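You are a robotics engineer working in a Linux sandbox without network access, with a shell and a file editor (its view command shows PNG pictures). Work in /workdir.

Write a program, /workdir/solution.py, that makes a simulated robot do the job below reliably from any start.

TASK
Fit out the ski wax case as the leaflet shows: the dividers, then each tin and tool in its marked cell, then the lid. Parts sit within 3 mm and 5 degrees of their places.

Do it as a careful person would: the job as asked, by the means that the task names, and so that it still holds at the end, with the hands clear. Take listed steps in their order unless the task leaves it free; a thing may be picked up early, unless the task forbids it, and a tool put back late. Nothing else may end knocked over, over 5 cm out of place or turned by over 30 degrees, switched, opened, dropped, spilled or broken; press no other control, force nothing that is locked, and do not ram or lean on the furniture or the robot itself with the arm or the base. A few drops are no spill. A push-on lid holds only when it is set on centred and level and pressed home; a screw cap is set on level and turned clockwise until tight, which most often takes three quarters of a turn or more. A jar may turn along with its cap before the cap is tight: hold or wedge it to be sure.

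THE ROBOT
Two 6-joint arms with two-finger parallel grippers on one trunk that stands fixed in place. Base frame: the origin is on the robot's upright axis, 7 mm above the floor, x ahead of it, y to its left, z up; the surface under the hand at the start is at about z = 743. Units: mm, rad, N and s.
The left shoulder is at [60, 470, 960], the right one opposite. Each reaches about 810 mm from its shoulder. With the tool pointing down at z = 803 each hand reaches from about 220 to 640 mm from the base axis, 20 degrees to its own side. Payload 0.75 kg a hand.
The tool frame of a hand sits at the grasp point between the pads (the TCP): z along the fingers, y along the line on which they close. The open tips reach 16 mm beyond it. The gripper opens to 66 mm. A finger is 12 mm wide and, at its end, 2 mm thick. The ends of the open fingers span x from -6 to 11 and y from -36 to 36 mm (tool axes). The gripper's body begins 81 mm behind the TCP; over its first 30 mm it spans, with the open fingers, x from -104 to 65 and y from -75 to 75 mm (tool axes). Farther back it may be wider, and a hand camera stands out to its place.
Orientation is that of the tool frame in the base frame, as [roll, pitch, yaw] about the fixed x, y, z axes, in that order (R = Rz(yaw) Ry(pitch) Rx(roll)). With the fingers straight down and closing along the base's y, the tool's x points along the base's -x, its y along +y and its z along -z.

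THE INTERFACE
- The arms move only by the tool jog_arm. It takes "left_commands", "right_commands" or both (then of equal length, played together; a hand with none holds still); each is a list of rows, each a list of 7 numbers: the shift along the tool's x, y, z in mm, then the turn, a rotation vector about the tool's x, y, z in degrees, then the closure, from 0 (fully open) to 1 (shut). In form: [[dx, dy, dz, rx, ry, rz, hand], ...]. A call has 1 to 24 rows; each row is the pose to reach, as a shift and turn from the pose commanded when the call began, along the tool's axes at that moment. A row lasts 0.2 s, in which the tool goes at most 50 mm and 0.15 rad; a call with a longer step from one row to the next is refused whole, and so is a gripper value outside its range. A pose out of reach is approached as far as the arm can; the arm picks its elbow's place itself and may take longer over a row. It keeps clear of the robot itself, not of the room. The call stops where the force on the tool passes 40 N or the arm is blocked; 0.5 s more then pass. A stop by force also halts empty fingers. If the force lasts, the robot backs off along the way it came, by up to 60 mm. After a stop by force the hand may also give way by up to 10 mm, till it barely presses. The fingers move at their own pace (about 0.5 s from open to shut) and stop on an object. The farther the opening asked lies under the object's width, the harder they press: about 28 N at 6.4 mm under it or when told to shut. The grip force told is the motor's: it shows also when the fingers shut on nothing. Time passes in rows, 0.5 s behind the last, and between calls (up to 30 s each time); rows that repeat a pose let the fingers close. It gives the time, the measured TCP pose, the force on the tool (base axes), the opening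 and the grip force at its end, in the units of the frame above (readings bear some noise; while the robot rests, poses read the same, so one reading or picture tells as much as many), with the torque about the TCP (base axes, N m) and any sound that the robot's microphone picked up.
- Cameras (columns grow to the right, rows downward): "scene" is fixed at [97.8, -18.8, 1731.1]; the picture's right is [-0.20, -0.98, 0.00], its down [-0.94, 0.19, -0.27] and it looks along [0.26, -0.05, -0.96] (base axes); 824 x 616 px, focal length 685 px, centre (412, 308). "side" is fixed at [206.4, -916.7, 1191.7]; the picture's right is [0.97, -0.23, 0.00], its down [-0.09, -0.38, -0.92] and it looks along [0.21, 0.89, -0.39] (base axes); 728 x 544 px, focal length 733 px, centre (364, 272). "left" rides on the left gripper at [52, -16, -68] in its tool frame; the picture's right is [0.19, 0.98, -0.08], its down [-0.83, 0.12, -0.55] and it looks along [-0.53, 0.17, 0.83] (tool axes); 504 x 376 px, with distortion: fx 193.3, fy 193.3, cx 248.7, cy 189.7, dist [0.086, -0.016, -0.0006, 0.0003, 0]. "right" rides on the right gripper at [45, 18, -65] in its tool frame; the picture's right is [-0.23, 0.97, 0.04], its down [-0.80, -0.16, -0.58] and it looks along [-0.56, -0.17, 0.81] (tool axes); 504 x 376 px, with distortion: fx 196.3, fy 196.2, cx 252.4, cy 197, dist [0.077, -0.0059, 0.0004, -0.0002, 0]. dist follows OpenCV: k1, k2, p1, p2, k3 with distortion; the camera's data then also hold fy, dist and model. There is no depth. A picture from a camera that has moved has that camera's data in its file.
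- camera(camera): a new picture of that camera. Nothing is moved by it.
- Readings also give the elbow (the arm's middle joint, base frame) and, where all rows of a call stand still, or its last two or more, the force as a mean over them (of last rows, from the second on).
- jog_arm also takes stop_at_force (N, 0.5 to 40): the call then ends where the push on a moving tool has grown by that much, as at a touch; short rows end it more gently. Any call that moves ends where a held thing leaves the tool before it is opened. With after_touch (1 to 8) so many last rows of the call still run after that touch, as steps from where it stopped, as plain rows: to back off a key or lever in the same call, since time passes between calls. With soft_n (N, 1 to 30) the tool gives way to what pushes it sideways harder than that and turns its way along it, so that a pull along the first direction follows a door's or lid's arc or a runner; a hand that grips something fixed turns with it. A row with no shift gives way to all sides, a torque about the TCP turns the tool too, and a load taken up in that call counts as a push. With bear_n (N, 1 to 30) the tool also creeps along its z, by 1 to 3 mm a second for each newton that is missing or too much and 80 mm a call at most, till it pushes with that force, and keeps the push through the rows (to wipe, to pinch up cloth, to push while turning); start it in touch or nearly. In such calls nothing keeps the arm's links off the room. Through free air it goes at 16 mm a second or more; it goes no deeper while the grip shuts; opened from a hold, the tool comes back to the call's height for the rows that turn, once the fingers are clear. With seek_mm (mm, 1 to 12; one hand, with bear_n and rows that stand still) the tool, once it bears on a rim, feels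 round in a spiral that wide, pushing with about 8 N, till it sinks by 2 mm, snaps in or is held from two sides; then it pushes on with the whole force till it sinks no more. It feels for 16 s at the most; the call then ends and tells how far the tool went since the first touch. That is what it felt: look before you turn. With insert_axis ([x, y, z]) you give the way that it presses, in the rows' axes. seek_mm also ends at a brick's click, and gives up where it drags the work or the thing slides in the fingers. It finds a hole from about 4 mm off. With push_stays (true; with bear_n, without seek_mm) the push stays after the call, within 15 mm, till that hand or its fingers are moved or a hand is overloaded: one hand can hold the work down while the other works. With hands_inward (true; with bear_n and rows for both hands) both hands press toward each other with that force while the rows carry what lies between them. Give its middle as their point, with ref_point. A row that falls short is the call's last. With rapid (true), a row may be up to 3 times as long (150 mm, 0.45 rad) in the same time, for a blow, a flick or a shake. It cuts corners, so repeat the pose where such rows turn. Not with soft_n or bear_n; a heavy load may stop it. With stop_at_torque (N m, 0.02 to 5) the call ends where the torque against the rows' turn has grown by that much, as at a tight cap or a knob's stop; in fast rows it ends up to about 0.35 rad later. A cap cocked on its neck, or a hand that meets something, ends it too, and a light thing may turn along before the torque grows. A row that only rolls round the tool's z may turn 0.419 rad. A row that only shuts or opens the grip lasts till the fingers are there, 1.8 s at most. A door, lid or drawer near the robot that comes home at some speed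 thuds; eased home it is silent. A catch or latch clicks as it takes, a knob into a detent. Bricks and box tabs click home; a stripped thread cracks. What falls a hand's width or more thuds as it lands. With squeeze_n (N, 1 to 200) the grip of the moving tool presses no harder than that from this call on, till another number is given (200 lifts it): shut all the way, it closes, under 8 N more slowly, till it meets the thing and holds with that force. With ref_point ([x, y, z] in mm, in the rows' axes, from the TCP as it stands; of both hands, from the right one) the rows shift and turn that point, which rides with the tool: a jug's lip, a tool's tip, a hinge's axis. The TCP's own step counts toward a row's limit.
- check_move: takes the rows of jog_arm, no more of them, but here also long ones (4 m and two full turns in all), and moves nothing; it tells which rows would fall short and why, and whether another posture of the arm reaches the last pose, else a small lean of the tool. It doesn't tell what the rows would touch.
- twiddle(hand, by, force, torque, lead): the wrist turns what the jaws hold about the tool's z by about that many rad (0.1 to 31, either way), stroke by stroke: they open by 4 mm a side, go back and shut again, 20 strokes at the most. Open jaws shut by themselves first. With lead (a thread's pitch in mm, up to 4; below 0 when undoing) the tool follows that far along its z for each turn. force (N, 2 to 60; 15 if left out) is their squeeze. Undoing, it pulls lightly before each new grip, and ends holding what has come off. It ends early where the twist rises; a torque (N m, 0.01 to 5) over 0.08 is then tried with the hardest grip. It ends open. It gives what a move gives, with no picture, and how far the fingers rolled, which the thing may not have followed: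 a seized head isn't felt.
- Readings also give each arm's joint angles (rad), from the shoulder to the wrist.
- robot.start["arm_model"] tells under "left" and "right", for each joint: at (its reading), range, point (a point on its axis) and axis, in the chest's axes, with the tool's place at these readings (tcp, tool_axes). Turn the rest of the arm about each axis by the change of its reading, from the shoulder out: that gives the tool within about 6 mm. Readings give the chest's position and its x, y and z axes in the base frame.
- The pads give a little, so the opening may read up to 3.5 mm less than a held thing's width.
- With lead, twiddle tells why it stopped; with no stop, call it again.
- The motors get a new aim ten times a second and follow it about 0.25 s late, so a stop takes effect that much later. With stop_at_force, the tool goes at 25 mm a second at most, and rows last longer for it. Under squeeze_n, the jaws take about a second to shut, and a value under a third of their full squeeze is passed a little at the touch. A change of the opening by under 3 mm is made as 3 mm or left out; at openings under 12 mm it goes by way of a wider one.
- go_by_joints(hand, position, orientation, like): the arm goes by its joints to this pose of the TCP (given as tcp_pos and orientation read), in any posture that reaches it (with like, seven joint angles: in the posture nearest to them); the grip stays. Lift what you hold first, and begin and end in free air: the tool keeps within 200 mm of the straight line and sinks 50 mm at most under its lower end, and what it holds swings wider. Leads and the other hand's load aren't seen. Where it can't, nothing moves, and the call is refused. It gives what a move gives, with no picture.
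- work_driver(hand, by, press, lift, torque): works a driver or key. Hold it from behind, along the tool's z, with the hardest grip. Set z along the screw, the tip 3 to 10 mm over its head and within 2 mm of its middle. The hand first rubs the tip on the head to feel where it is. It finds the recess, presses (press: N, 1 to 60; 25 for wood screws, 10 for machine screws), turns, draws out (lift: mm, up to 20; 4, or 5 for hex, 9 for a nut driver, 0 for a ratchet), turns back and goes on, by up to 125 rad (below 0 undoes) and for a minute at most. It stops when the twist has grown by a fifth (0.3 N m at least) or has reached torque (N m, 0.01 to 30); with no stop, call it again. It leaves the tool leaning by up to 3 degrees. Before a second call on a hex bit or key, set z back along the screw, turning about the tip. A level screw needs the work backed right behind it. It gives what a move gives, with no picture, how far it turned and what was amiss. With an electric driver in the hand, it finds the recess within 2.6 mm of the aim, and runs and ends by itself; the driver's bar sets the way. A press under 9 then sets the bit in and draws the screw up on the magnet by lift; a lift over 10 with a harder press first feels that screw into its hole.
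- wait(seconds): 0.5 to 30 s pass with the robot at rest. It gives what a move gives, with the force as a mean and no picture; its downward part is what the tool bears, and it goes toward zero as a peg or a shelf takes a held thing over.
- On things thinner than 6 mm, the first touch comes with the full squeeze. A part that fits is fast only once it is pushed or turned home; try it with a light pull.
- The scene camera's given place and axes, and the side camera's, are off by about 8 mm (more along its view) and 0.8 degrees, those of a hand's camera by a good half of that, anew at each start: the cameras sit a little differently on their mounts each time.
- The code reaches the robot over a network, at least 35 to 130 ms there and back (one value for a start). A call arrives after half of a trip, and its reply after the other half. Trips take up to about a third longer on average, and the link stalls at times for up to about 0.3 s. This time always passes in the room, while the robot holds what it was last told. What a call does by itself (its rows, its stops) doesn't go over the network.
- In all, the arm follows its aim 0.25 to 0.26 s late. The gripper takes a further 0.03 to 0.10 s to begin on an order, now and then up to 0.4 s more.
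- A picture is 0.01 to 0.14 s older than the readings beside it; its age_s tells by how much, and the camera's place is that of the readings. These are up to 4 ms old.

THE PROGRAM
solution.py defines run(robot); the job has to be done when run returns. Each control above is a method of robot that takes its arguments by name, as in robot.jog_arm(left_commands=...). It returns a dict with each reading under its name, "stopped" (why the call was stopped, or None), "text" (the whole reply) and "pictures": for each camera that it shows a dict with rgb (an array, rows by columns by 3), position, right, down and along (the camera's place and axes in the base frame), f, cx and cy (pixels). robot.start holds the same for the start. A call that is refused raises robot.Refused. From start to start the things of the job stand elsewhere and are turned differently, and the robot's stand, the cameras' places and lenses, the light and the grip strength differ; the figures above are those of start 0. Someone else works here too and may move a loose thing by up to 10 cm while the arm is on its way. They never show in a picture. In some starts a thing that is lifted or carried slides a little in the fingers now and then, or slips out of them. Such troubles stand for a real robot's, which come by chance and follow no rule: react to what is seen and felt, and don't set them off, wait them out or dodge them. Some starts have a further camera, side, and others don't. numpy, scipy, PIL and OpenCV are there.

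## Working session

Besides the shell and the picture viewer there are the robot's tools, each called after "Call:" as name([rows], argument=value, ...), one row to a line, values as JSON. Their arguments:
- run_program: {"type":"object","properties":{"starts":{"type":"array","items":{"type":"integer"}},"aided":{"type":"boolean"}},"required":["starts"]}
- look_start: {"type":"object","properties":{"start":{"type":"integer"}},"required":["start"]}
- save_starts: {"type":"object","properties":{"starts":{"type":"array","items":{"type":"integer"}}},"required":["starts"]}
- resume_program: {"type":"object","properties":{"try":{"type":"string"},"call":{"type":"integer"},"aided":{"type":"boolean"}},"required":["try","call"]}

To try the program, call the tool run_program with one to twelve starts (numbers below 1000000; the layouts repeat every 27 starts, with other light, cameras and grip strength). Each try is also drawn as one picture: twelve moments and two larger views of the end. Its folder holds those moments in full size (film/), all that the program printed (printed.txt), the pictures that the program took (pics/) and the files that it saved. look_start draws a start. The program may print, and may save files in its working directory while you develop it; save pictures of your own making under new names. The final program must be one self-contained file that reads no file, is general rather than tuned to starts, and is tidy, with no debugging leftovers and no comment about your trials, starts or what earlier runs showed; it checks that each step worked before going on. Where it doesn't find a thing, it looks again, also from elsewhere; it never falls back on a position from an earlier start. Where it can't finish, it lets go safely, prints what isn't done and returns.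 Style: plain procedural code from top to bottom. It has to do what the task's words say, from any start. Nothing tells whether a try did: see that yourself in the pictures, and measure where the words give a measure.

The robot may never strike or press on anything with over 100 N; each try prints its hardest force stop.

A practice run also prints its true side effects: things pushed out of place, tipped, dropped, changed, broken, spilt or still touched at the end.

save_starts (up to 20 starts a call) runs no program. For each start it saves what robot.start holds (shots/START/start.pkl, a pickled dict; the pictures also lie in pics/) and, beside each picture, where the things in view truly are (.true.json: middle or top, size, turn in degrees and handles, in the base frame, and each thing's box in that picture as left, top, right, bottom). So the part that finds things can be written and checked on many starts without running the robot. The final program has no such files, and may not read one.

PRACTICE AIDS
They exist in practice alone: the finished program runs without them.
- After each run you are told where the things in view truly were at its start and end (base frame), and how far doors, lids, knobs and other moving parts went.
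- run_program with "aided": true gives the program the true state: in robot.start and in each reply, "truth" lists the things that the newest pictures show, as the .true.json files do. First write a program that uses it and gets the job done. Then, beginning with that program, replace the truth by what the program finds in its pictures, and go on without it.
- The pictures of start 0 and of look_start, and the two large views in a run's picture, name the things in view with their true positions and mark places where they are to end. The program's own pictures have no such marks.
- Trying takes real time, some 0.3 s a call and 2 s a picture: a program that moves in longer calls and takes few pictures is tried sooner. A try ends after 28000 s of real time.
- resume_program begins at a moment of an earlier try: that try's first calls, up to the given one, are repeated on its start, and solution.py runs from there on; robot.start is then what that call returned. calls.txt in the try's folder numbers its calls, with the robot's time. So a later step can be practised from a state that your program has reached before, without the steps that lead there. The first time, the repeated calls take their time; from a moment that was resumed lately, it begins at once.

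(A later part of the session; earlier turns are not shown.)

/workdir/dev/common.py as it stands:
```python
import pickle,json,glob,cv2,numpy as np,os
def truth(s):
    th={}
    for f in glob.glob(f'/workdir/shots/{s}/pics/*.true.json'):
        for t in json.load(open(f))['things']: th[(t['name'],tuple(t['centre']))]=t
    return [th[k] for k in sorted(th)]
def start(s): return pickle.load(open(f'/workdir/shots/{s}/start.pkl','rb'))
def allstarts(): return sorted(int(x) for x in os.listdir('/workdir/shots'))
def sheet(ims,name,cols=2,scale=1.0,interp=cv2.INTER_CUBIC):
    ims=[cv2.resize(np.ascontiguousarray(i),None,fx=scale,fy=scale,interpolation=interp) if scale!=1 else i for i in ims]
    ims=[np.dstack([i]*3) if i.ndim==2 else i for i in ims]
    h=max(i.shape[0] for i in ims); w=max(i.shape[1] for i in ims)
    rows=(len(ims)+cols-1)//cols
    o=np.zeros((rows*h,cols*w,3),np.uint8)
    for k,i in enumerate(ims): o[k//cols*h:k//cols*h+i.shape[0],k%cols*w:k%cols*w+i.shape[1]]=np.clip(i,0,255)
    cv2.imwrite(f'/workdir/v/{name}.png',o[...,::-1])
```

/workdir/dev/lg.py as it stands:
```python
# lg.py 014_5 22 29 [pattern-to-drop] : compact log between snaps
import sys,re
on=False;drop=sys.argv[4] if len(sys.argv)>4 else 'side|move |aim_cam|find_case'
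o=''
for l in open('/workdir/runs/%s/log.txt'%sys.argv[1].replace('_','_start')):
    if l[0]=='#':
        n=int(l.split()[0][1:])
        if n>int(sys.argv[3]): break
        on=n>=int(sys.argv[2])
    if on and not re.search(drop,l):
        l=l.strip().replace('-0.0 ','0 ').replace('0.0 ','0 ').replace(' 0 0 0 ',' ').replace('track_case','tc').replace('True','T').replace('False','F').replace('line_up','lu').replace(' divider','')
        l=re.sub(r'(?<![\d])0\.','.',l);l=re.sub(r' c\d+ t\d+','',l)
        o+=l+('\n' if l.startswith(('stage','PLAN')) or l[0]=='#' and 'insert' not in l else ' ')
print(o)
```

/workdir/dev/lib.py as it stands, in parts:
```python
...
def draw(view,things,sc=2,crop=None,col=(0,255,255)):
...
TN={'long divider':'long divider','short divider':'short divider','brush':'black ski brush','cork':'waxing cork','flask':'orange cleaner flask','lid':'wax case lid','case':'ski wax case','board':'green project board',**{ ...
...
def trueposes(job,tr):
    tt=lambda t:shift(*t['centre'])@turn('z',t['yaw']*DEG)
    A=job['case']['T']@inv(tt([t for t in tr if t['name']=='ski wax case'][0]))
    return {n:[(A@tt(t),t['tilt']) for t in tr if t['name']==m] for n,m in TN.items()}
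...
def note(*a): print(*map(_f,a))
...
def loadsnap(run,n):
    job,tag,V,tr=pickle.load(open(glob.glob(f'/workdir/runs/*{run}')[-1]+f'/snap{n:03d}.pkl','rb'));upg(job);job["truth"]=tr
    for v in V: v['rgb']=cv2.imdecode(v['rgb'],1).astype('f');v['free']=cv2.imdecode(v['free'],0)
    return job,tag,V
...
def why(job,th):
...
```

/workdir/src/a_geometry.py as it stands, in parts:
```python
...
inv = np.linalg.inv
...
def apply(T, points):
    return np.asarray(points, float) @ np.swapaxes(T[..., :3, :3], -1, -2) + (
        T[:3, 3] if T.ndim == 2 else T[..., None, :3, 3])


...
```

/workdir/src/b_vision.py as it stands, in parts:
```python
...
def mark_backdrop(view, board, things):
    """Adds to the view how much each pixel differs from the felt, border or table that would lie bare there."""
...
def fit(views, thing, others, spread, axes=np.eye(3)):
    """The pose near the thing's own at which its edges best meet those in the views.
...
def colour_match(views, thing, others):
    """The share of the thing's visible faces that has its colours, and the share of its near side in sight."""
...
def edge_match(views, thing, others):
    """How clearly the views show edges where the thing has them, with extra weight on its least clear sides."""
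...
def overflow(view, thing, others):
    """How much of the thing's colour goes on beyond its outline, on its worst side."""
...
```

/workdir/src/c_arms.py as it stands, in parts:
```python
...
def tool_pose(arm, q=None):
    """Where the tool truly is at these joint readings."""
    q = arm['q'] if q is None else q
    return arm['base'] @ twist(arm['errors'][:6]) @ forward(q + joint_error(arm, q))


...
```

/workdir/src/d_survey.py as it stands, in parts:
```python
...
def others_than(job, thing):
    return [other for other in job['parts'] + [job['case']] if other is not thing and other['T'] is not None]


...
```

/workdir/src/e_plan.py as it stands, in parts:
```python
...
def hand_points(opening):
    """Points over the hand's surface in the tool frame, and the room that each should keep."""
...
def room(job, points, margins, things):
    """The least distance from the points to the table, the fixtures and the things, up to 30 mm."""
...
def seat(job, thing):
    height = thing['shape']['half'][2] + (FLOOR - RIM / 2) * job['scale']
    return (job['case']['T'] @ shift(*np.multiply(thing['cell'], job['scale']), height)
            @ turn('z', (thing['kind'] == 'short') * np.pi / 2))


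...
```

View /workdir/v/a.png

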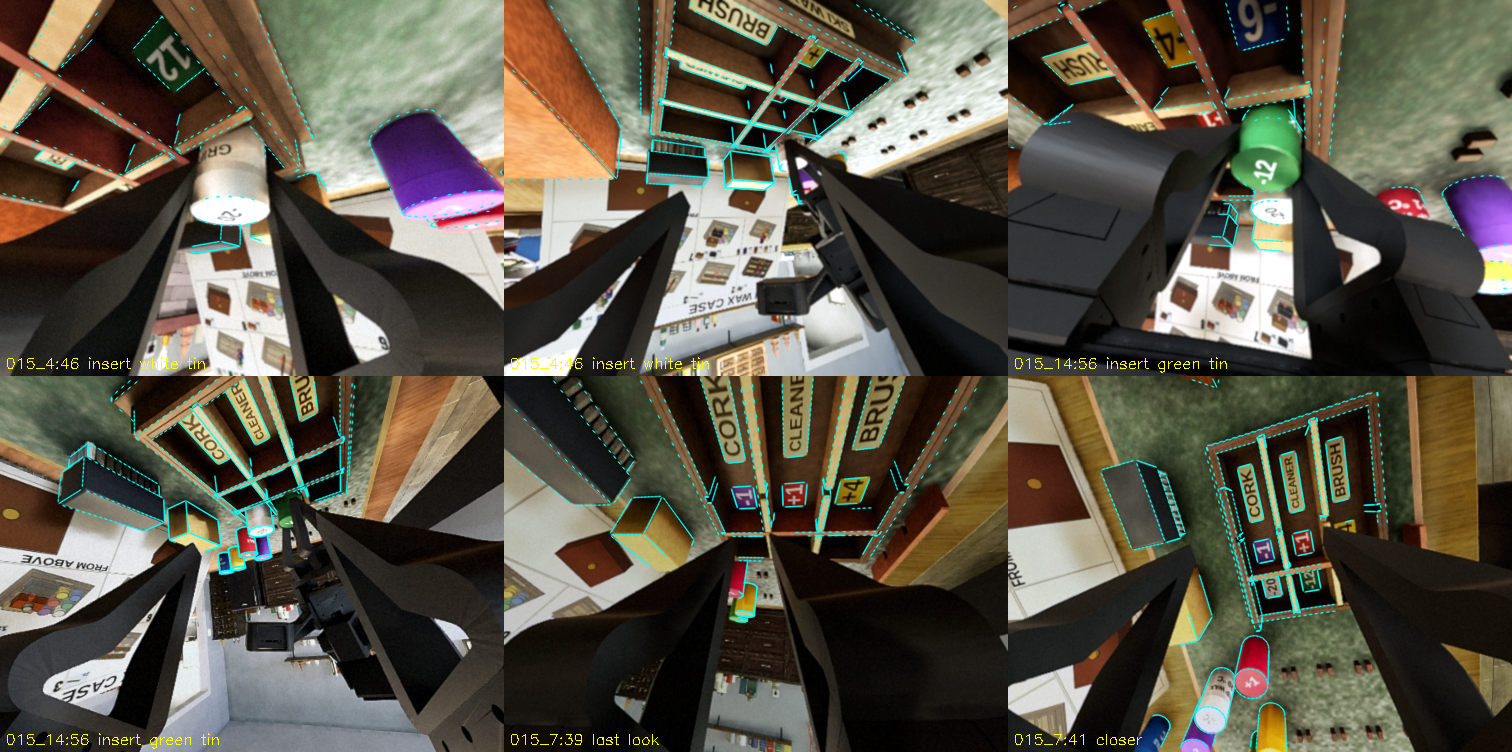

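```bash
cd /workdir/dev; grep "^#" ../runs/015_start4/log.txt | tail -3; grep "^#3[5-8] " ../runs/015_start7/log.txt; cat > t1.py <<'E'
from lib import *
n=len(glob.glob('/workdir/runs/015_start4/snap*'))
job,tag,V=loadsnap('015_start4',n);th=job['parts'][12];note(th['T'][:3,3],th['T'][:3,2],job['parts'][13]['T'][:3,3]);why(job,th)
for r,ns,nm in (('015_start4',(46,47,48,49,57,58,59,78,79),None),('015_start25',(81,82,83,84,109,110,111,112),None),('015_start2',(101,102,105),0)):
  for n in ns:
    job,tag,V=loadsnap(r,n);a=job['worker'];nm=tag.split(' ',1)[1];th=[p for p in job['parts'] if p['name']==nm][0]
    t=[t for t in job['truth'] if t['name']==TN[nm]];c=[t for t in job['truth'] if t['name']=='ski wax case'][0]
    pts,m=hand_points(a['width']);rm=room(job,apply(tool_pose(a),pts),0*m,others_than(job,th))
    if t: note(r[4:],n,tag,'true',apply(inv(seat(job,th)),trueposes(job,job['truth'])[nm][0][0][:3,3]),t[0]['tilt'],'est',apply(inv(seat(job,th)),th['T'][:3,3]),'room',rm,t[0]['size'],c['size'][0]/203,job['scale'])
E
python t1.py
```

```text
#134 c658 t1016 survey (0.79 0.74)
#135 c659 t1016 survey (0.79 0.74)
#136 c660 t1016 survey (0.80 0.74)
#35 c228 t375 survey (0.43 0.77 0.71 0.90 0.82 0.90 0.75 0.79 0.71 0.73 0.65)
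#36 c230 t383 closer short divider 0.41
#37 c234 t398 closer short divider 0.53
#38 c240 t411 pick short divider True
[206.7 -396.3 27.3] [0.0 -0.0 1.0] [326.3 -401.3 43.6]
    flask start left 0 None
    flask start right 164 (-0.91 trunk 22.50 [0.0 0.0 17.3] 0.76)
    flask seat left 29 (-1.94 brush 37.50 [0.0 0.0 17.3] 3.74)
    flask seat right 363 (3.12 self 0.00 [0.0 0.0 17.3] 0.08)
start4 46 insert white tin true [3.4 -0.5 0.1] 1 est [1.7 0.3 1.9] room 4.05 (35.00 35.00 53.00) 0.99 0.99
start4 47 insert white tin true [3.0 1.5 0.1] 1 est [2.2 2.0 1.8] room 4.88 (35.00 35.00 53.00) 0.99 0.99
start4 48 insert white tin true [3.0 1.6 -0.9] 0 est [4.1 2.4 2.2] room 3.87 (35.00 35.00 53.00) 0.99 0.99
start4 49 placed white tin true [3.0 1.6 -0.9] 0 est [2.0 2.1 0.7] room 30 (35.00 35.00 53.00) 0.99 0.99
start4 57 insert white tin true [-0.7 -0.1 -0.9] 0 est [-2.4 0.7 1.2] room 7.95 (35.00 35.00 53.00) 0.99 0.99
start4 58 insert white tin true [-2.1 1.6 -0.9] 0 est [-3.2 2.6 0.1] room 5.28 (35.00 35.00 53.00) 0.99 0.99
start4 59 placed white tin true [-2.1 1.6 -0.9] 0 est [-2.3 2.2 0.5] room 30 (35.00 35.00 53.00) 0.99 0.99
start4 78 insert green tin true [2.8 0.3 0.1] 1 est [2.1 1.5 1.2] room 4.83 (35.00 35.00 53.00) 0.99 0.99
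start4 79 insert green tin true [2.6 1.3 -0.9] 0 est [3.5 1.2 1.0] room 1.63 (35.00 35.00 53.00) 0.99 0.99
start25 81 insert blue tin true [-0.7 -0.2 0.2] 1 est [0.1 -0.7 1.5] room 3.12 (33.00 33.00 50.00) 0.93 0.93
start25 82 insert blue tin true [2.7 2.5 0.2] 1 est [2.4 1.4 1.3] room 3.98 (33.00 33.00 50.00) 0.93 0.93
start25 83 insert blue tin true [2.7 2.5 0.2] 0 est [2.6 2.1 1.2] room 3.76 (33.00 33.00 50.00) 0.93 0.93
start25 84 placed blue tin true [2.7 2.5 0.2] 0 est [2.4 2.7 -0.1] room 30 (33.00 33.00 50.00) 0.93 0.93
start25 109 insert yellow tin true [1.2 2.5 0.2] 1 est [1.6 1.7 1.6] room -0.67 (33.00 33.00 50.00) 0.93 0.93
start25 110 insert yellow tin true [1.3 3.5 0.2] 0 est [1.7 1.8 1.5] room -0.47 (33.00 33.00 50.00) 0.93 0.93
start25 111 insert yellow tin true [2.2 2.4 0.2] 0 est [5.3 3.1 1.3] room 1.61 (33.00 33.00 50.00) 0.93 0.93
start25 112 placed yellow tin true [2.2 2.4 0.2] 0 est [2.6 2.4 0.6] room 30 (33.00 33.00 50.00) 0.93 0.93
start2 101 insert brush true [-0.5 1.6 0.6] 1 est [-0.4 1.8 -0.1] room 2.98 (72.00 35.00 48.00) 0.96 0.96
start2 102 placed brush true [-0.5 1.6 0.6] 0 est [-1.0 2.4 -0.6] room 30 (72.00 35.00 48.00) 0.96 0.96
start2 105 placed brush true [-0.5 1.6 0.6] 0 est [-0.9 2.6 -2.0] room 30 (72.00 35.00 48.00) 0.96 0.96
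```

```bash
cd /workdir/dev; cat > t1.py <<'E'
from lib import *
ims=[]
for n in (35,36):
    job,tag,V=loadsnap('015_start7',n);th=[p for p in job['parts'][2:4] if not p['seated']][0];v=V[0];o=others_than(job,th)
    mark_backdrop(v,job['board'],others_than(job,None));g=dict(th,T=fit([v],th,o,[1.5,1.5,1,.01,.01,.01]))
    note(edge_match([v],g,o),colour_match([v],g,o),overflow(v,g,o),(g['T']-th['T'])[:3,3]);ims.append(draw(v,[g],2.5,(g['T'][:3,3],500,400)))
sheet(ims,'a',2)
E
python t1.py; python lg.py 015_7 103 110;python lg.py 015_26 73 84 | cut -c1-220
```

```text
0.67 (0.96 1.00) 0 [-0.1 -0.0 0.0]
0.55 (0.93 0.99) 0.00 [0.3 -0.0 -0.0]
#103 insert green tin 75 0 stage 75 74.30 [-.3 -.1 74.3 .1 0 -.0] [4.4 7.9 -.9]
tc T .71 [0 -.3 -.0] held (.63 .57) [.1 .2 -.3 0 .1 .0] 34.10 #104 insert green tin 36.47 0 stage 36.47 35.46 [-1.1 -.5 35.4 .1 .3 .1] [-.6 1.3 1.2]
tc T .72 [-.2 .1 .1] held (.61 .61) [.4 -.2 -.2 0 .6 -.0] 34.10 #105 insert green tin 18.97 0 stage 18.97 17.22 [-2.3 -1.4 16.9 0 1.0 -.3] [.5 .8 2.3]
tc T .61 [0 .1 -.1] held (.63 .58) [-.3 .2 .2 0 -.2 -.0] 34.10 #106 insert green tin -3 0 stage -3 -.33 [.6 -.2 -.5 -.3 -.4 .2] [0 -.1 5.4]
tc T .79 [.1 -.1 .1] #107 placed green tin T (.84 .92) [1.3 .5 -.5 .1 -.9 .1] 1.08 .96
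#108 survey (.90 .88 .91 .79 .76 .70 .72 .65)
PLAN (blue tin left 2.22 1 45.26 22.50 .00 [0 0 11.4])
refine blue tin .88 1.00 1.00 [1.9 1.1 .1] -7.88 #109 pick blue tin T
refine blue tin 1.00 1.00 1.00 [-.2 -.1 .4] -7.62 #110 last look T
gripped 34.10 35.26 [1.9 .3 -2.9 0 0 .0] tc T .75 [.3 .3 -.1] held (.52 .51 .24 .73 .72 .24 .15) [-8.1 -.3 16.2 0 -2.0 -.0] 33.90 
#73 survey (.63 .82 .40 .71 .68 .80 .59 .68)
PLAN (green tin left 7.27 1 44.30 37.50 .00 [0 0 16.7])
refine green tin .75 .99 1.00 [.1 1.0 .7] -1.46 #74 pick green tin T
refine green tin .73 1.00 1.00 [-.7 .6 1.0] -.54 #75 last look T
gripped 32.30 34.30 [-.7 -.2 -1.8 0 0 -.0] STOPPED jog_arm stopped in row 5 (left hand): the held thing left the tool; the commanded pose is now the measured one TEXT stopped in row 5 (left hand): the held thing left the
PLAN (green tin right 7.15 1 44.30 45.00 .00 [0 0 16.7])
refine green tin .78 .93 .79 [.6 .9 -1.4] -1.57 refine cork 0 .00 .00 [0 0 .0] -.11 #77 pick green tin T
refine green tin .79 .99 1.00 [-.6 -.8 1.5] -.68 #78 last look T
gripped 32.80 34.30 [-1.3 -.1 -.4 0 0 .0] tc T .78 [.5 .4 -.4] held (.76 .71) [.1 0 -.4 0 .6 -.0] 32.50 #79 insert green tin 75 0 stage 75 76.23 [1.8 -2.9 76.1 -.5 .2 .0] [3.5 5.6 -3.5]
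tc T .83 [-.4 -.7 .2] held (.69 .59) [.1 .1 -.2 0 .1 .0] 32.50 #80 insert green tin 35.77 0 stage 35.77 36.02 [2.4 -1.0 35.9 -.2 -.4 -.2] [.6 1.0 1.9]
tc T .64 [.3 .4 .1] held (.52 .55) [-.5 -.1 2.1 0 6.7 .0] 32.50 #81 insert green tin 18.27 0 stage 18.27 18.71 [.6 -1.4 16.6 -.5 6.4 -.1] [-.6 -.8 2.0]
tc T .51 [-.3 .5 .1] held (.55 .76) [1.0 0 -2.7 0 -.1 -.0] 32.50 #82 insert green tin -3 0 stage -3 1.17 [-2.0 -.4 1.0 -.3 -.4 .1] [-3.5 -4.3 4.8]
tc T .72 [.2 -.5 -.1] #83 placed green tin T (.83 .83) [1.9 .3 -.3 -1.3 .1 .4] 1.99 .98
#84 survey (.80 .40 .72 .69 .80 .59 .68)
PLAN (purple tin right 5.39 1 44.30 37.50 .00 [0 0 16.7])
refine purple tin .75 1.00 .94 [.3 2.4 .6] -1.03 
```

View /workdir/v/a.png

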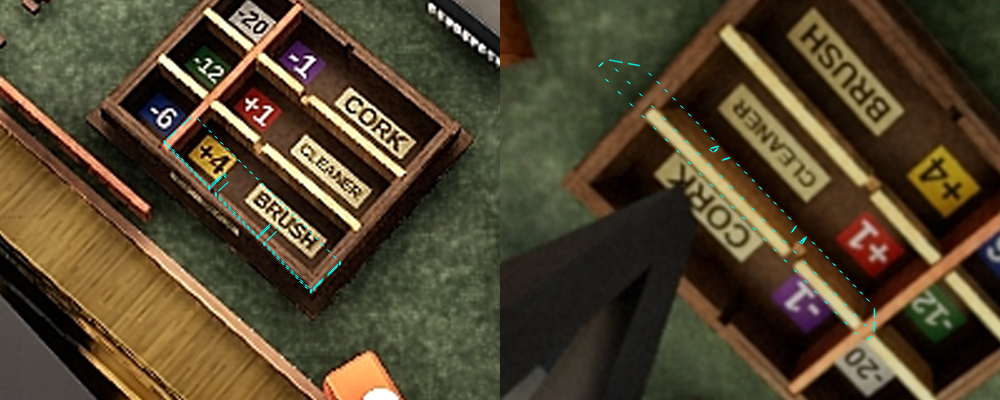

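```bash
cd /workdir && ls && wc -l src/* && cat src/a_geometry.py src/b_vision.py
```

```text
build.py
dev
pics
runs
shots
solution.py
src
src_v1
src_v2
src_v3
start0
v
  193 src/a_geometry.py
  296 src/b_vision.py
  230 src/c_arms.py
  181 src/d_survey.py
  225 src/e_plan.py
  124 src/f_ready.py
  376 src/g_work.py
 1625 total
"""Fits out the ski wax case: dividers, tins, tools and lid, in the leaflet's order.

Lengths are in mm, angles in rad, poses are 4x4 matrices. The world frame has the base frame's axes and is tied
to the case as it is first seen, with z = 0 on the felt that it stands on.
"""
import itertools

import cv2
import numpy as np
from scipy.linalg import block_diag
from scipy.ndimage import gaussian_filter1d, maximum_filter
from scipy.optimize import least_squares
from scipy.spatial import ConvexHull
from scipy.spatial.transform import Rotation

# ---------------------------------------------------------------- poses

DEG = np.pi / 180
X, Y, Z = np.eye(3)
inv = np.linalg.inv


def norm(v):
    return np.sqrt((np.asarray(v) ** 2).sum(-1))


def unit(v):
    return np.asarray(v) / (norm(v)[..., None] + 1e-12)


def shift(x=0.0, y=0.0, z=0.0):
    x, y, z = np.broadcast_arrays(x, y, z)
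    T = np.tile(np.eye(4), x.shape + (1, 1))
    T[..., 0, 3], T[..., 1, 3], T[..., 2, 3] = x, y, z
    return T


def turn(axis, angle):
    i, j = {'x': (1, 2), 'y': (2, 0), 'z': (0, 1)}[axis]
    T = np.tile(np.eye(4), np.shape(angle) + (1, 1))
    T[..., i, i] = T[..., j, j] = np.cos(angle)
    T[..., j, i], T[..., i, j] = np.sin(angle), -np.sin(angle)
    return T


def twist(v):
    T = shift(*v[:3])
    T[:3, :3] = Rotation.from_rotvec(v[3:]).as_matrix()
    return T


def untwist(T):
    return np.concatenate([T[..., :3, 3], Rotation.from_matrix(T[..., :3, :3]).as_rotvec()], -1)


def apply(T, points):
    return np.asarray(points, float) @ np.swapaxes(T[..., :3, :3], -1, -2) + (
        T[:3, 3] if T.ndim == 2 else T[..., None, :3, 3])


def nudged(T, v):
    """T shifted by v[:3] and turned by v[3:] about its own origin, along the outer axes."""
    return shift(*T[:3, 3]) @ twist(v) @ shift(*-T[:3, 3]) @ T


def heading(T):
    return np.arctan2(T[1, 0], T[0, 0])


def grid(*axes):
    return np.stack(np.meshgrid(*axes, indexing='ij'), -1).reshape(-1, len(axes)).astype(float)


# ---------------------------------------------------------------- the kit

# Hue (degrees), its spread, and the ranges of saturation and brightness.
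COLOURS = {
    'blue': (213, 25, .2, 1, .25, 1), 'green': (130, 32, .2, 1, .3, 1), 'white': (0, 999, 0, .16, .45, 1),
    'yellow': (54, 13, .3, 1, .35, 1), 'red': (0, 16, .3, 1, .3, 1), 'purple': (282, 28, .18, 1, .2, 1),
    'birch': (46, 15, .1, .65, .5, 1), 'cherry': (26, 19, .3, .92, .3, 1), 'cork': (40, 18, .15, .8, .35, 1),
    'black': (0, 999, 0, .22, 0, .5), 'orange': (24, 15, .45, 1, .45, 1), 'leather': (21, 14, .42, .95, .2, 1),
    'brass': (42, 12, .5, 1, .3, 1), 'walnut': (20, 18, .25, .9, .08, .72), 'cream': (45, 60, 0, .35, .5, 1),
    'felt': (115, 48, .06, .6, .08, .7),
}
RIM, FLOOR, TABLE = 32, 6, -8
DIVIDERS, CLOSE_FITS, FIXTURES = ('long', 'short'), ('long', 'short', 'lid'), ('board', 'stands', 'leaflet', 'trunk')
COLUMNS, ROWS = (-64.5, -19.5, 45), (-45, 0, 45)
LONG_GROOVES, SHORT_GROOVES = (-22.5, 22.5), (-42, 3)
TIN_CELLS = dict(zip(('blue', 'green', 'white', 'yellow', 'red', 'purple'), itertools.product(COLUMNS, ROWS)))

# The parts: the leaflet's step, name, shape, colour, and the seat's x and y in the case.
PARTS = ([(2, 'long divider', 'long', 'birch', (0, y)) for y in LONG_GROOVES]
         + [(3, 'short divider', 'short', 'cherry', (x, 0)) for x in SHORT_GROOVES]
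         + [(4, colour + ' tin', 'tin', colour, TIN_CELLS[colour]) for colour in ('white', 'green', 'blue')]
         + [(5, colour + ' tin', 'tin', colour, TIN_CELLS[colour]) for colour in ('purple', 'red', 'yellow')]
         + [(6, 'cork', 'cork', 'cork', (45, 45)), (6, 'brush', 'brush', 'black', (45, -45)),
            (7, 'flask', 'flask', 'orange', (45, 0)), (8, 'lid', 'lid', 'leather', (0, 0))])


def box(x0, x1, y0, y1, z0, z1, colour=''):
    return np.array([[x0, y0], [x1, y0], [x1, y1], [x0, y1]], float), z0, z1, colour


def block(length, width, z0, z1, colour=''):
    return box(-length / 2, length / 2, -width / 2, width / 2, z0, z1, colour)


def cylinder(radius, z0, z1, colour=''):
    angles = np.arange(24) * np.pi / 12
    return 1.005 * radius * np.c_[np.cos(angles), np.sin(angles)], z0, z1, colour


def between(half, gaps, width=6.2):
    """The stretches of a strip that remain beside its grooves or notches."""
    return np.r_[-half, np.add.outer(gaps, [-width / 2, width / 2]).ravel(), half].reshape(-1, 2)


def depth_outside(shape, points):
    """About how far points (in the shape's frame) lie outside the shape; negative inside."""
    return np.maximum.reduceat(points @ shape['normals'].T - shape['offsets'], shape['first'], -1).min(-1)


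def make_shape(scale, prisms, prints=(), pitch=4.5, rounding=0.0):
    """Planes, edge samples and face samples of upright prisms, with flat prints on them. The origin is midway up."""
    middle = max(p[2] for p in prisms) / 2
    normals, offsets, first, corners, edges, faces, colours = [], [], [], [], [], [], []
    for outline, z0, z1, colour in list(prisms) + list(prints):
        low, high = (np.c_[outline, np.full(len(outline), z - middle)] * scale for z in (z0, z1))
        sides = np.cross(unit(np.roll(low, -1, 0) - low), Z)
        lines, centre = [], high.mean(0)
        for k, side in enumerate(sides):
            after = (k + 1) % len(sides)
            lines.append((high[k], high[after], side if z1 > z0 else Z, Z, False))
            count = min(int(norm(high[k] - high[after]) / pitch / 2) + 1, 12)
            for u in (np.arange(count) + .5) / count:
                p, drop = high[k] + u * (high[after] - high[k]), low[k] - high[k]
                faces += [(*centre + v * (p - centre), *Z) for v in (.45, .78)]
                if z1 > z0:
                    faces += [(*centre + v * (p - centre) + drop, *-Z) for v in (.45, .78)]
                    faces += [(*p + v * drop, *side) for v in (.2, .5, .8)]
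            if z1 > z0:
                lines += [(low[k], low[after], side, -Z, False), (low[k], high[k], sides[k - 1], side, len(sides) > 4)]
        colours += [colour] * (len(faces) - len(colours))
        for a, b, one, other, smooth in lines:
            length, curved = norm(b - a), len(sides) > 4
            count = int(np.clip(round(length / pitch * (1 if z1 > z0 else 1.6)), 1 if curved else 4, 24))
            edges += [(*(a + b) / 2 + u * (length - 4) * unit(b - a), *unit(b - a), *one, *other, smooth,
                       length + 9 * curved) for u in (np.arange(count) + .5) / count - .5]
        if z1 > z0:
            first.append(len(normals))
            normals += [*sides, Z, -Z]
            offsets += [*(sides * low).sum(1), high[0, 2], -low[0, 2]]
            corners += [*low, *high]
    corners, edges, faces = np.array(corners), np.array(edges), np.array(faces)
    shape = dict(normals=np.array(normals), offsets=np.array(offsets), first=first, half=corners.max(0),
                 corners=corners[ConvexHull(corners).vertices])
    across = .3 * (edges[:, 6:9] - edges[:, 9:12])
    bare = np.minimum(depth_outside(shape, edges[:, :3] + across), depth_outside(shape, edges[:, :3] - across)) > 0
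    outer = depth_outside(shape, faces[:, :3] + .3 * faces[:, 3:]) > 0
    edges[:, :3] -= rounding * (edges[:, 6:9] + edges[:, 9:12]) * (1 - edges[:, 12:13])
    return dict(shape, rounding=rounding, edges=edges[bare], faces=faces[outer], colours=np.array(colours)[outer])


def make_shapes(scale):
    walls = [block(203, 164, 0, FLOOR)]
    for s in (-1, 1):
        walls += [box(*sorted((88 * s, 92 * s)), -72.5, 72.5, FLOOR, RIM),
                  box(-88, 88, *sorted((68.5 * s, 72.5 * s)), FLOOR, RIM)]
        walls += [box(*sorted((84.5 * s, 88 * s)), a, b, FLOOR, RIM) for a, b in between(68.5, LONG_GROOVES)]
        walls += [box(a, b, *sorted((65 * s, 68.5 * s)), FLOOR, RIM) for a, b in between(84.5, SHORT_GROOVES)]
    prisms = dict(
        long=[block(174.8, 5, 0, 13)] + [box(a, b, -2.5, 2.5, 13, 26) for a, b in between(87.4, SHORT_GROOVES)],
        short=[block(135.8, 5, 13, 26)] + [box(a, b, -2.5, 2.5, 0, 13) for a, b in between(67.9, LONG_GROOVES)],
        tin=[cylinder(18, 0, 54)],
        brush=[block(75, 36, 18, 50), block(68, 31, 0, 18, 'any')],
        cork=[block(75, 36, 0, 50)],
        flask=[block(75, 36, 0, 35), cylinder(12.5, 35, 55, 'white')],
        lid=[block(199, 160, 0, 65), cylinder(6, 65, 74, 'any'), cylinder(13, 74, 88, 'brass')])
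    shapes = {kind: make_shape(scale, parts, rounding=dict(long=0, short=0, tin=.2).get(kind, .5))
              for kind, parts in prisms.items()}
    return dict(shapes, case=make_shape(scale, walls, case_labels()),
                board=make_shape(scale, [block(720, 310, 0, -TABLE)], [block(703, 293, -TABLE, -TABLE)], pitch=15),
                stands=make_shape(scale, [box(x - 7, x + 7, y - 10, y + 10, 0, 9)
                                          for x, y in grid([-49, 49], [-67.5, -22.5, 22.5, 67.5])], pitch=15),
                leaflet=make_shape(scale, [block(420, 350, 0, 30)], pitch=15),
                trunk=make_shape(1, [block(400, 1300, 0, 400)], pitch=99))


def case_labels():
    return ([box(x - 13, x + 13, y - 10, y + 10, 6.5, 6.5, colour) for colour, (x, y) in TIN_CELLS.items()]
            + [box(16, 74, y - 8, y + 8, 6.5, 6.5, 'cream') for y in ROWS])


# ---------------------------------------------------------------- seeing

def camera_pose(picture):
    u, _, v = np.linalg.svd(np.array([picture['right'], picture['down'], picture['along']], float).T)
    T = shift(*picture['position'])
    T[:3, :3] = u @ v
    return T


def make_view(picture, T, gains=1.0):
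    rgb = np.minimum(np.asarray(picture['rgb']) * gains, 255).astype(np.float32)
    free = np.zeros(rgb.shape[:2], np.uint8)
    free[4:-4, 4:-4] = 1
    return dict(T=T, rgb=rgb, free=free, dist=picture.get('dist'),
                focal=np.array([picture['f'], picture.get('fy', picture['f'])]),
                centre=np.array([picture['cx'], picture['cy']]) - .4)


def project(view, points):
    v = (points - view['T'][:3, 3]) @ view['T'][:3, :3]
    ab = v[..., :2] / np.maximum(v[..., 2:], 1e-2)
    if view['dist'] is not None:
        k1, k2, p1, p2 = view['dist'][:4]
        ab = np.clip(ab, -20, 20)
        r2 = np.minimum((ab ** 2).sum(-1, keepdims=True), 3)
        ab = ab * (1 + k1 * r2 + k2 * r2 ** 2 + 2 * ab @ [[p2], [p1]]) + r2 * [p2, p1]
    return ab * view['focal'] + view['centre']


def sample(image, pixels, mode=cv2.INTER_LINEAR):
    if pixels.size == 0:
        return np.zeros(pixels.shape[:-1] + image.shape[2:], image.dtype)
    where = np.clip(pixels, -1e4, 1e4).astype(np.float32).reshape(len(pixels), -1, 2)
    return cv2.remap(image, where, None, mode).reshape(pixels.shape[:-1] + image.shape[2:])


def is_free(view, pixels):
    return sample(view['free'], pixels, cv2.INTER_NEAREST) > 0


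def mask_out(view, corners, hem=9):
    """Marks the part of the picture that a convex body hides."""
    corners = corners[ConvexHull(project(dict(view, dist=None), corners)).vertices]
    outline = np.linspace(corners, np.roll(corners, -1, 0), 10, axis=1).reshape(-1, 3)
    outline = [np.clip(project(view, outline), -5000, 5000).round().astype(np.int32)]
    cv2.fillPoly(view['free'], outline, 0)
    cv2.polylines(view['free'], outline, True, 0, hem)


def in_sight(view, points, things):
    """Which points lie in the free part of the picture with none of the things before them."""
    seen, eye = is_free(view, project(view, points)), view['T'][:3, 3]
    rays = unit(eye - points)
    for thing in things:
        shape, back = thing['shape'], inv(thing['T'])
        near = np.flatnonzero(seen & (norm(np.cross(rays, thing['T'][:3, 3] - eye)) < norm(shape['half'])))
        start = apply(back, points[near]) @ shape['normals'].T - shape['offsets']
        rate = apply(back, eye) @ shape['normals'].T - shape['offsets'] - start + 1e-9
        enter = np.maximum.reduceat(np.where(rate < 0, -start / rate, 0), shape['first'], 1)
        leave = np.minimum.reduceat(np.where(rate > 0, -start / rate, 1), shape['first'], 1)
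        seen[near] = (enter >= leave).all(1)
    return seen


def likeness(rgb, colour, lit=1):
    """How well each pixel agrees with a named colour, from 0 to 1, allowing for glare if lit and for shade if not."""
    hue, spread, s0, s1, v0, v1 = COLOURS[colour]
    h, s, v = cv2.cvtColor(rgb.reshape(1, -1, 3).astype(np.float32) / 255, cv2.COLOR_RGB2HSV)[0].T
    s0 = s0 * (1 - (.4 + .5 * lit) * np.interp(v, (.65, .9), (0, 1)))
    s1 = s1 + .015 / (v + .01) + .25 * (1 - lit) * (spread < 999)
    v0, v1 = v0 * (.25 + .75 * lit), v1 + .25 * lit * (colour == 'black')
    miss = (np.maximum(abs((h - hue + 180) % 360 - 180) - spread, 0) / (7 + .4 / (s * v + .01))) ** 2
    miss += ((s - np.clip(s, s0, s1)) / .08) ** 2 + ((v - np.clip(v, v0, v1)) / .15) ** 2
    return np.exp(-miss).reshape(rgb.shape[:-1])


def mark_backdrop(view, board, things):
    """Adds to the view how much each pixel differs from the felt, border or table that would lie bare there."""
    rows, columns = view['free'].shape
    rays = (grid(range(rows), range(columns))[:, ::-1] - view['centre']) / view['focal']
    if view['dist'] is not None:
        rays = cv2.undistortPoints(rays[None], np.eye(3), np.array(view['dist'], float)).reshape(-1, 2)
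    T = shift(z=-board['shape']['half'][2]) @ inv(board['T']) @ view['T']
    rays = np.c_[rays, np.ones(len(rays))] @ T[:3, :3].T
    ground = (T[:2, 3] + rays[:, :2] * T[2, 3] / np.maximum(-rays[:, 2:], .01)).reshape(rows, columns, 2)
    beyond = (abs(ground) - board['shape']['half'][:2]).max(2)
    bare = dict(view, free=view['free'].copy())
    for thing in things:
        mask_out(bare, apply(thing['T'], thing['shape']['corners']))
    r, g, b = np.moveaxis(np.log(cv2.GaussianBlur(view['rgb'], (0, 0), .7) + 12), 2, 0)
    tone = np.stack([r - g, g - b, np.maximum(r, g)], 2)
    view['novel'] = np.ones((rows, columns), np.float32)
    for start, end in ((-999, -9.5), (-6, -2), (6, 40)):
        known = tone[(beyond > start) & (beyond < end) & (bare['free'] > 0)]
        if len(known):
            off = tone - np.median(known, 0)
            off[..., 2] *= np.where(off[..., 2] < 0, .3, 1)
            off /= np.clip(5 * np.median(abs(known - np.median(known, 0)), 0), [.1, .13, .3], [.16, .25, .7])
            here = (beyond > start - 5) & (beyond < end + (5 if end < 0 else 1e9))
            view['novel'][here] = np.minimum(view['novel'], 1 - np.exp(-norm(off) ** 4))[here]


def visible_edges(view, thing, others):
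    """Edge samples of a thing that the view shows: points, pixels, and normals in the picture."""
    T, edges = thing['T'], thing['shape']['edges']
    to_eye = apply(inv(T), view['T'][:3, 3]) - edges[:, :3]
    one, other = (to_eye * edges[:, 6:9]).sum(1) > 0, (to_eye * edges[:, 9:12]).sum(1) > 0
    edges = edges[np.where(edges[:, 12] > 0, one ^ other, one | other)]
    outward = edges[:, 6:9] + edges[:, 9:12]
    seen = in_sight(view, apply(T, edges[:, :3] + (thing['shape']['rounding'] + .3) * outward), [thing] + others)
    edges, outward = edges[seen], outward[seen]
    points = apply(T, edges[:, :3])
    pixels = project(view, points)
    normals = unit(project(view, apply(T, edges[:, :3] + .1 * edges[:, 3:6])) - pixels)[:, ::-1] * [1, -1]
    normals *= np.sign(((project(view, apply(T, edges[:, :3] + .1 * outward)) - pixels) * normals).sum(1) + 1e-9)[:, None]
    return points, pixels, normals, edges


def edge_profiles(view, thing, others, reach):
    """Edge strength along each sample's normal (in half pixels), and how the sample moves with the thing."""
    points, pixels, normals, edges = visible_edges(view, thing, others)
    line = pixels[:, None] + normals[:, None] * np.arange(-reach, reach + .1, .5)[:, None]
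    run = np.minimum(.2 * edges[:, 13] * view['focal'][0] / norm(points - view['T'][:3, 3]), 1.7)
    along = (normals[:, ::-1] * [1, -1] * run[:, None])[:, None]
    profiles = np.array([sample(view['rgb'], line + k * along) for k in (-1, 0, 1)])
    slopes = 2 * gaussian_filter1d(profiles, 1.3, axis=2, order=1)
    slope = np.maximum(norm(slopes.mean(0)) - gaussian_filter1d(norm(slopes - slopes.mean(0)).mean(0), 2, axis=1), .01)
    slope *= is_free(view, line) * (128 / (gaussian_filter1d(profiles[1].max(2), 8, axis=1) + 20)) ** .5
    by_shift = np.stack([((project(view, points + .1 * e) - pixels) * normals).sum(1) * 10 for e in (X, Y, Z)], 1)
    return slope, np.c_[by_shift, np.cross(points - thing['T'][:3, 3], by_shift)], edges


def all_profiles(views, thing, others, reach):
    return [np.concatenate(part) for part in zip(*[edge_profiles(view, thing, others, reach) for view in views])]


def saturate(slope):
    return slope / (slope + 12)


def fit(views, thing, others, spread, axes=np.eye(3)):
    """The pose near the thing's own at which its edges best meet those in the views.

    spread tells how far it may be off: three shifts and three turns, along the given axes."""
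    basis = np.kron(np.eye(2), axes) * spread
    start = thing['T']
    slope, moves, _ = all_profiles(views, thing, others, 24)
    if len(slope) < 8:
        return start
    rng = np.random.default_rng(0)
    some = rng.permutation(len(slope))[:300]
    strength, moves = saturate(slope[some]), 2 * moves[some] @ basis
    width = np.percentile(norm(moves), 80)
    rarity = (np.maximum(unit(moves) @ unit(moves).T, 0) ** 2).sum(1).clip(4) ** -.5
    strength *= (rarity / rarity.mean())[:, None]
    tries, radius = rng.normal(size=(1200, 6)) * np.linspace(0, 1.4, 1200)[:, None] ** .5, 1
    while True:
        table = gaussian_filter1d(strength, max(.8, width * radius / 6), axis=1)
        index = np.clip(48.5 + tries @ moves.T, 0, 96).astype(int)
        score = table[np.arange(len(some)), index].mean(1) - .004 * (tries ** 2).sum(1)
        best = tries[np.argsort(-score)[:12]]
        radius *= .5
        if radius * width < .6:
            break
        tries = np.r_[best, np.repeat(best, 40, 0) + rng.normal(size=(480, 6)) * radius * .7]
    x = best[0]
    for reach in (3, 2.5, 2):
        slope, moves, _ = all_profiles(views, dict(thing, T=nudged(start, basis @ x)), others, reach)
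        rows, steps = np.arange(len(slope)), np.arange(-reach, reach + .1, .5)
        peaks = (slope[:, 1:-1] >= slope[:, :-2]) & (slope[:, 1:-1] > slope[:, 2:]) & (slope.min(1) > 0)[:, None]
        k = (peaks * saturate(slope[:, 1:-1]) * np.exp(-(steps[1:-1] / reach) ** 2)).argmax(1) + 1
        a, b, c = slope[rows, k - 1], slope[rows, k], slope[rows, k + 1]
        offset = steps[k] + np.clip(.25 * (a - c) / (a - 2 * b + c - 1e-9), -.5, .5)
        J, step = moves @ basis, np.zeros(6)
        for soft in (1, .6, .4, .4):
            weight = peaks[rows, k - 1] * saturate(b) ** 2 / (1 + ((offset - J @ step) / soft) ** 2) * 4
            step = np.linalg.solve(J.T * weight @ J + np.eye(6), J.T @ (weight * offset) - x)
        x = x + step
    return nudged(start, basis @ x)


def colour_match(views, thing, others):
    """The share of the thing's visible faces that has its colours, and the share of its near side in sight."""
    T, shape, total, seen, agreeing = thing['T'], thing['shape'], 1e-6, 1e-9, 0
    points, normals = apply(T, shape['faces'][:, :3]), shape['faces'][:, 3:] @ T[:3, :3].T
    for view in views:
        facing = (unit(view['T'][:3, 3] - points) * normals).sum(1)
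        front, facing = (facing > .1) & (shape['colours'] != 'any'), np.minimum(facing, .35)
        total += facing[front].sum()
        front[front] = in_sight(view, (points + .3 * normals)[front], [thing] + others)
        seen += facing[front].sum()
        for colour in set(shape['colours'][front]):
            these = front & (shape['colours'] == colour)
            pixels = project(view, points[these])
            like = likeness(sample(view['rgb'], pixels), colour or thing['colour'], normals[these, 2].clip(0, 1))
            agreeing += facing[these] @ (like * (.3 + .7 * sample(view['novel'], pixels) if 'novel' in view else 1))
    return agreeing / seen, seen / total


def edge_match(views, thing, others):
    """How clearly the views show edges where the thing has them, with extra weight on its least clear sides."""
    slope, moves, _ = all_profiles(views, thing, others, 3)
    if len(slope) < 8:
        return 0
    peak = slope[:, 4:9].max(1)
    clear = np.minimum(1.4 * saturate(peak), 1) * (peak >= np.maximum(slope[:, 3], slope[:, 9]))
    sides = np.maximum(unit(moves[:, :3]) @ np.c_[thing['T'][:3, :3], -thing['T'][:3, :3]], 0) ** 4
    return .6 * clear.mean() + .4 * np.sort((clear @ sides + clear.mean()) / (sides.sum(0) + 1))[:2].mean()


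def overflow(view, thing, others):
    """How much of the thing's colour goes on beyond its outline, on its worst side."""
    T, shape, worst = thing['T'], thing['shape'], 0
    for side in np.r_[np.eye(3), -np.eye(3)]:
        points = apply(T, shape['faces'][shape['faces'][:, 3:] @ side > .8, :3] + 7 * side)
        rays = unit(points - view['T'][:3, 3])
        seen = in_sight(view, points + rays * 200, [thing] + others)
        if abs(T[2, :3] @ side) < .5 and seen.sum() > 1:
            pixels = project(view, points[seen])
            like = likeness(sample(view['rgb'], pixels), thing['colour'], .5) * sample(view['novel'], pixels)
            worst = max(worst, like.mean())
    return worst


def rectify(view, T, half, step):
    """The picture laid out on the xy plane of T: colours, free mask, and each cell's place."""
    xs, ys = (np.arange(-h, h + .1, step) for h in half)
    points = apply(T, grid(xs, ys, [0])).reshape(len(xs), len(ys), 3)
    pixels = project(view, points)
    return sample(view['rgb'], pixels), is_free(view, pixels), points


def find_labels(view, T, radius, turns, scale):
    """Searches for the case's printed floor round the pose T; gives the match and the case's pose."""
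    paints = dict(blue=(70, 110, 200), green=(90, 180, 110), white=(200, 200, 200), yellow=(200, 190, 40),
                  red=(230, 90, 90), purple=(170, 100, 210), cream=(190, 180, 150))
    wood, best = (110, 75, 50), (-1, T)
    pattern = np.full((170, 130, 3), wood, np.float32)
    for outline, _, _, colour in case_labels():
        (x0, y0), (x1, y1) = (outline[[0, 2]] + [85, 65]).astype(int)
        pattern[x0:x1, y0:y1] = paints[colour]
    pattern = cv2.resize(pattern, None, fx=.5, fy=.5, interpolation=cv2.INTER_AREA)
    view = dict(view, rgb=cv2.GaussianBlur(view['rgb'], (0, 0), 1))
    for angle in turns:
        plane = T @ turn('z', angle) @ shift(z=(FLOOR - RIM / 2) * scale)
        rgb, free, points = rectify(view, plane, (85 + radius, 65 + radius), 2 * scale)
        rgb[~free] = wood
        _, value, _, (j, i) = cv2.minMaxLoc(cv2.matchTemplate(rgb, pattern, cv2.TM_CCOEFF_NORMED))
        if value > best[0]:
            best = value, shift(*points[i + 42, j + 32] - plane[:3, 3]) @ T @ turn('z', angle)
    return best


def outline_candidates(view, thing, rest, frame, half):
    """Poses, turned from the rest pose about the upright, where the thing's outline and colour seem to show."""
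    kind, upright = thing['kind'], abs(rest[2, 2]) > .9
    step, count = (3.5, 3) if kind == 'lid' else (2, 10)
    size = abs(rest[:3, :3]) @ thing['shape']['half']
    height = size[2] * (1 if kind == 'tin' and not upright else 1.5 if kind in ('flask', 'lid') and upright else 2)
    rgb, free, points = rectify(view, frame @ shift(z=height), half, step)
    dx, dy = (cv2.Sobel(rgb, -1, i, 1 - i) / 8 for i in (0, 1))
    power = (dx ** 2 + dy ** 2).sum(2) + 1e-6
    strength = 1.5 * saturate(power ** .5) ** 2 * free
    middles = project(view, points + (kind == 'tin') * (size[2] - height) * Z)
    colour = likeness(sample(view['rgb'], middles), thing['colour'], .7) * (.2 + .8 * sample(view['novel'], middles))
    maps = [strength, strength * (dx ** 2 - dy ** 2).sum(2) / power, strength * (2 * dx * dy).sum(2) / power,
            colour * free]
    reach = np.arange(-(norm(size[:2]) + 9) // step, (norm(size[:2]) + 9) // step + 2) * step
    cells = grid(reach, reach, [0]).reshape(len(reach), len(reach), 3)
    is_round = kind == 'tin' and upright
    angles = np.zeros(1) if is_round else np.arange(0, np.pi, max(3.5 / size[:2].max(), 3 * DEG))
    scores = []
    for angle in angles:
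        if is_round:
            outside, normal, share = norm(cells) - size[0], np.arctan2(cells[..., 1], cells[..., 0]), 1
        else:
            beyond = abs(apply(turn('z', -angle), cells))[..., :2] - size[:2]
            outside, normal, share = beyond.max(2), angle + beyond.argmax(2) * np.pi / 2, size[beyond.argmax(2)] ** .6
        rim, inner, outer = np.exp(-(outside / step) ** 2) * share, outside < -.5, (abs(outside - 6) < 3) * share
        rim = rim / rim.sum()
        kernels = [.3 * rim, .7 * rim * np.cos(2 * normal), .7 * rim * np.sin(2 * normal),
                   inner / inner.sum() - .5 * outer / outer.sum()]
        scores.append(sum(cv2.filter2D(m.astype(np.float32), -1, k.astype(np.float32), borderType=cv2.BORDER_CONSTANT)
                          for m, k in zip(maps, kernels)))
    best, which = np.max(scores, 0), np.argmax(scores, 0)
    peaks = np.argwhere(best == maximum_filter(best, 13))
    poses = []
    for i, j in peaks[np.argsort(-best[tuple(peaks.T)])]:
        T = shift(*points[i, j, :2], size[2]) @ turn('z', heading(frame) + angles[which[i, j]]) @ rest
        if all(depth_outside(thing['shape'], apply(inv(P), T[:3, 3])) > 3 for P in poses):
            poses.append(T)
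        if len(poses) == count:
            break
    return poses
```

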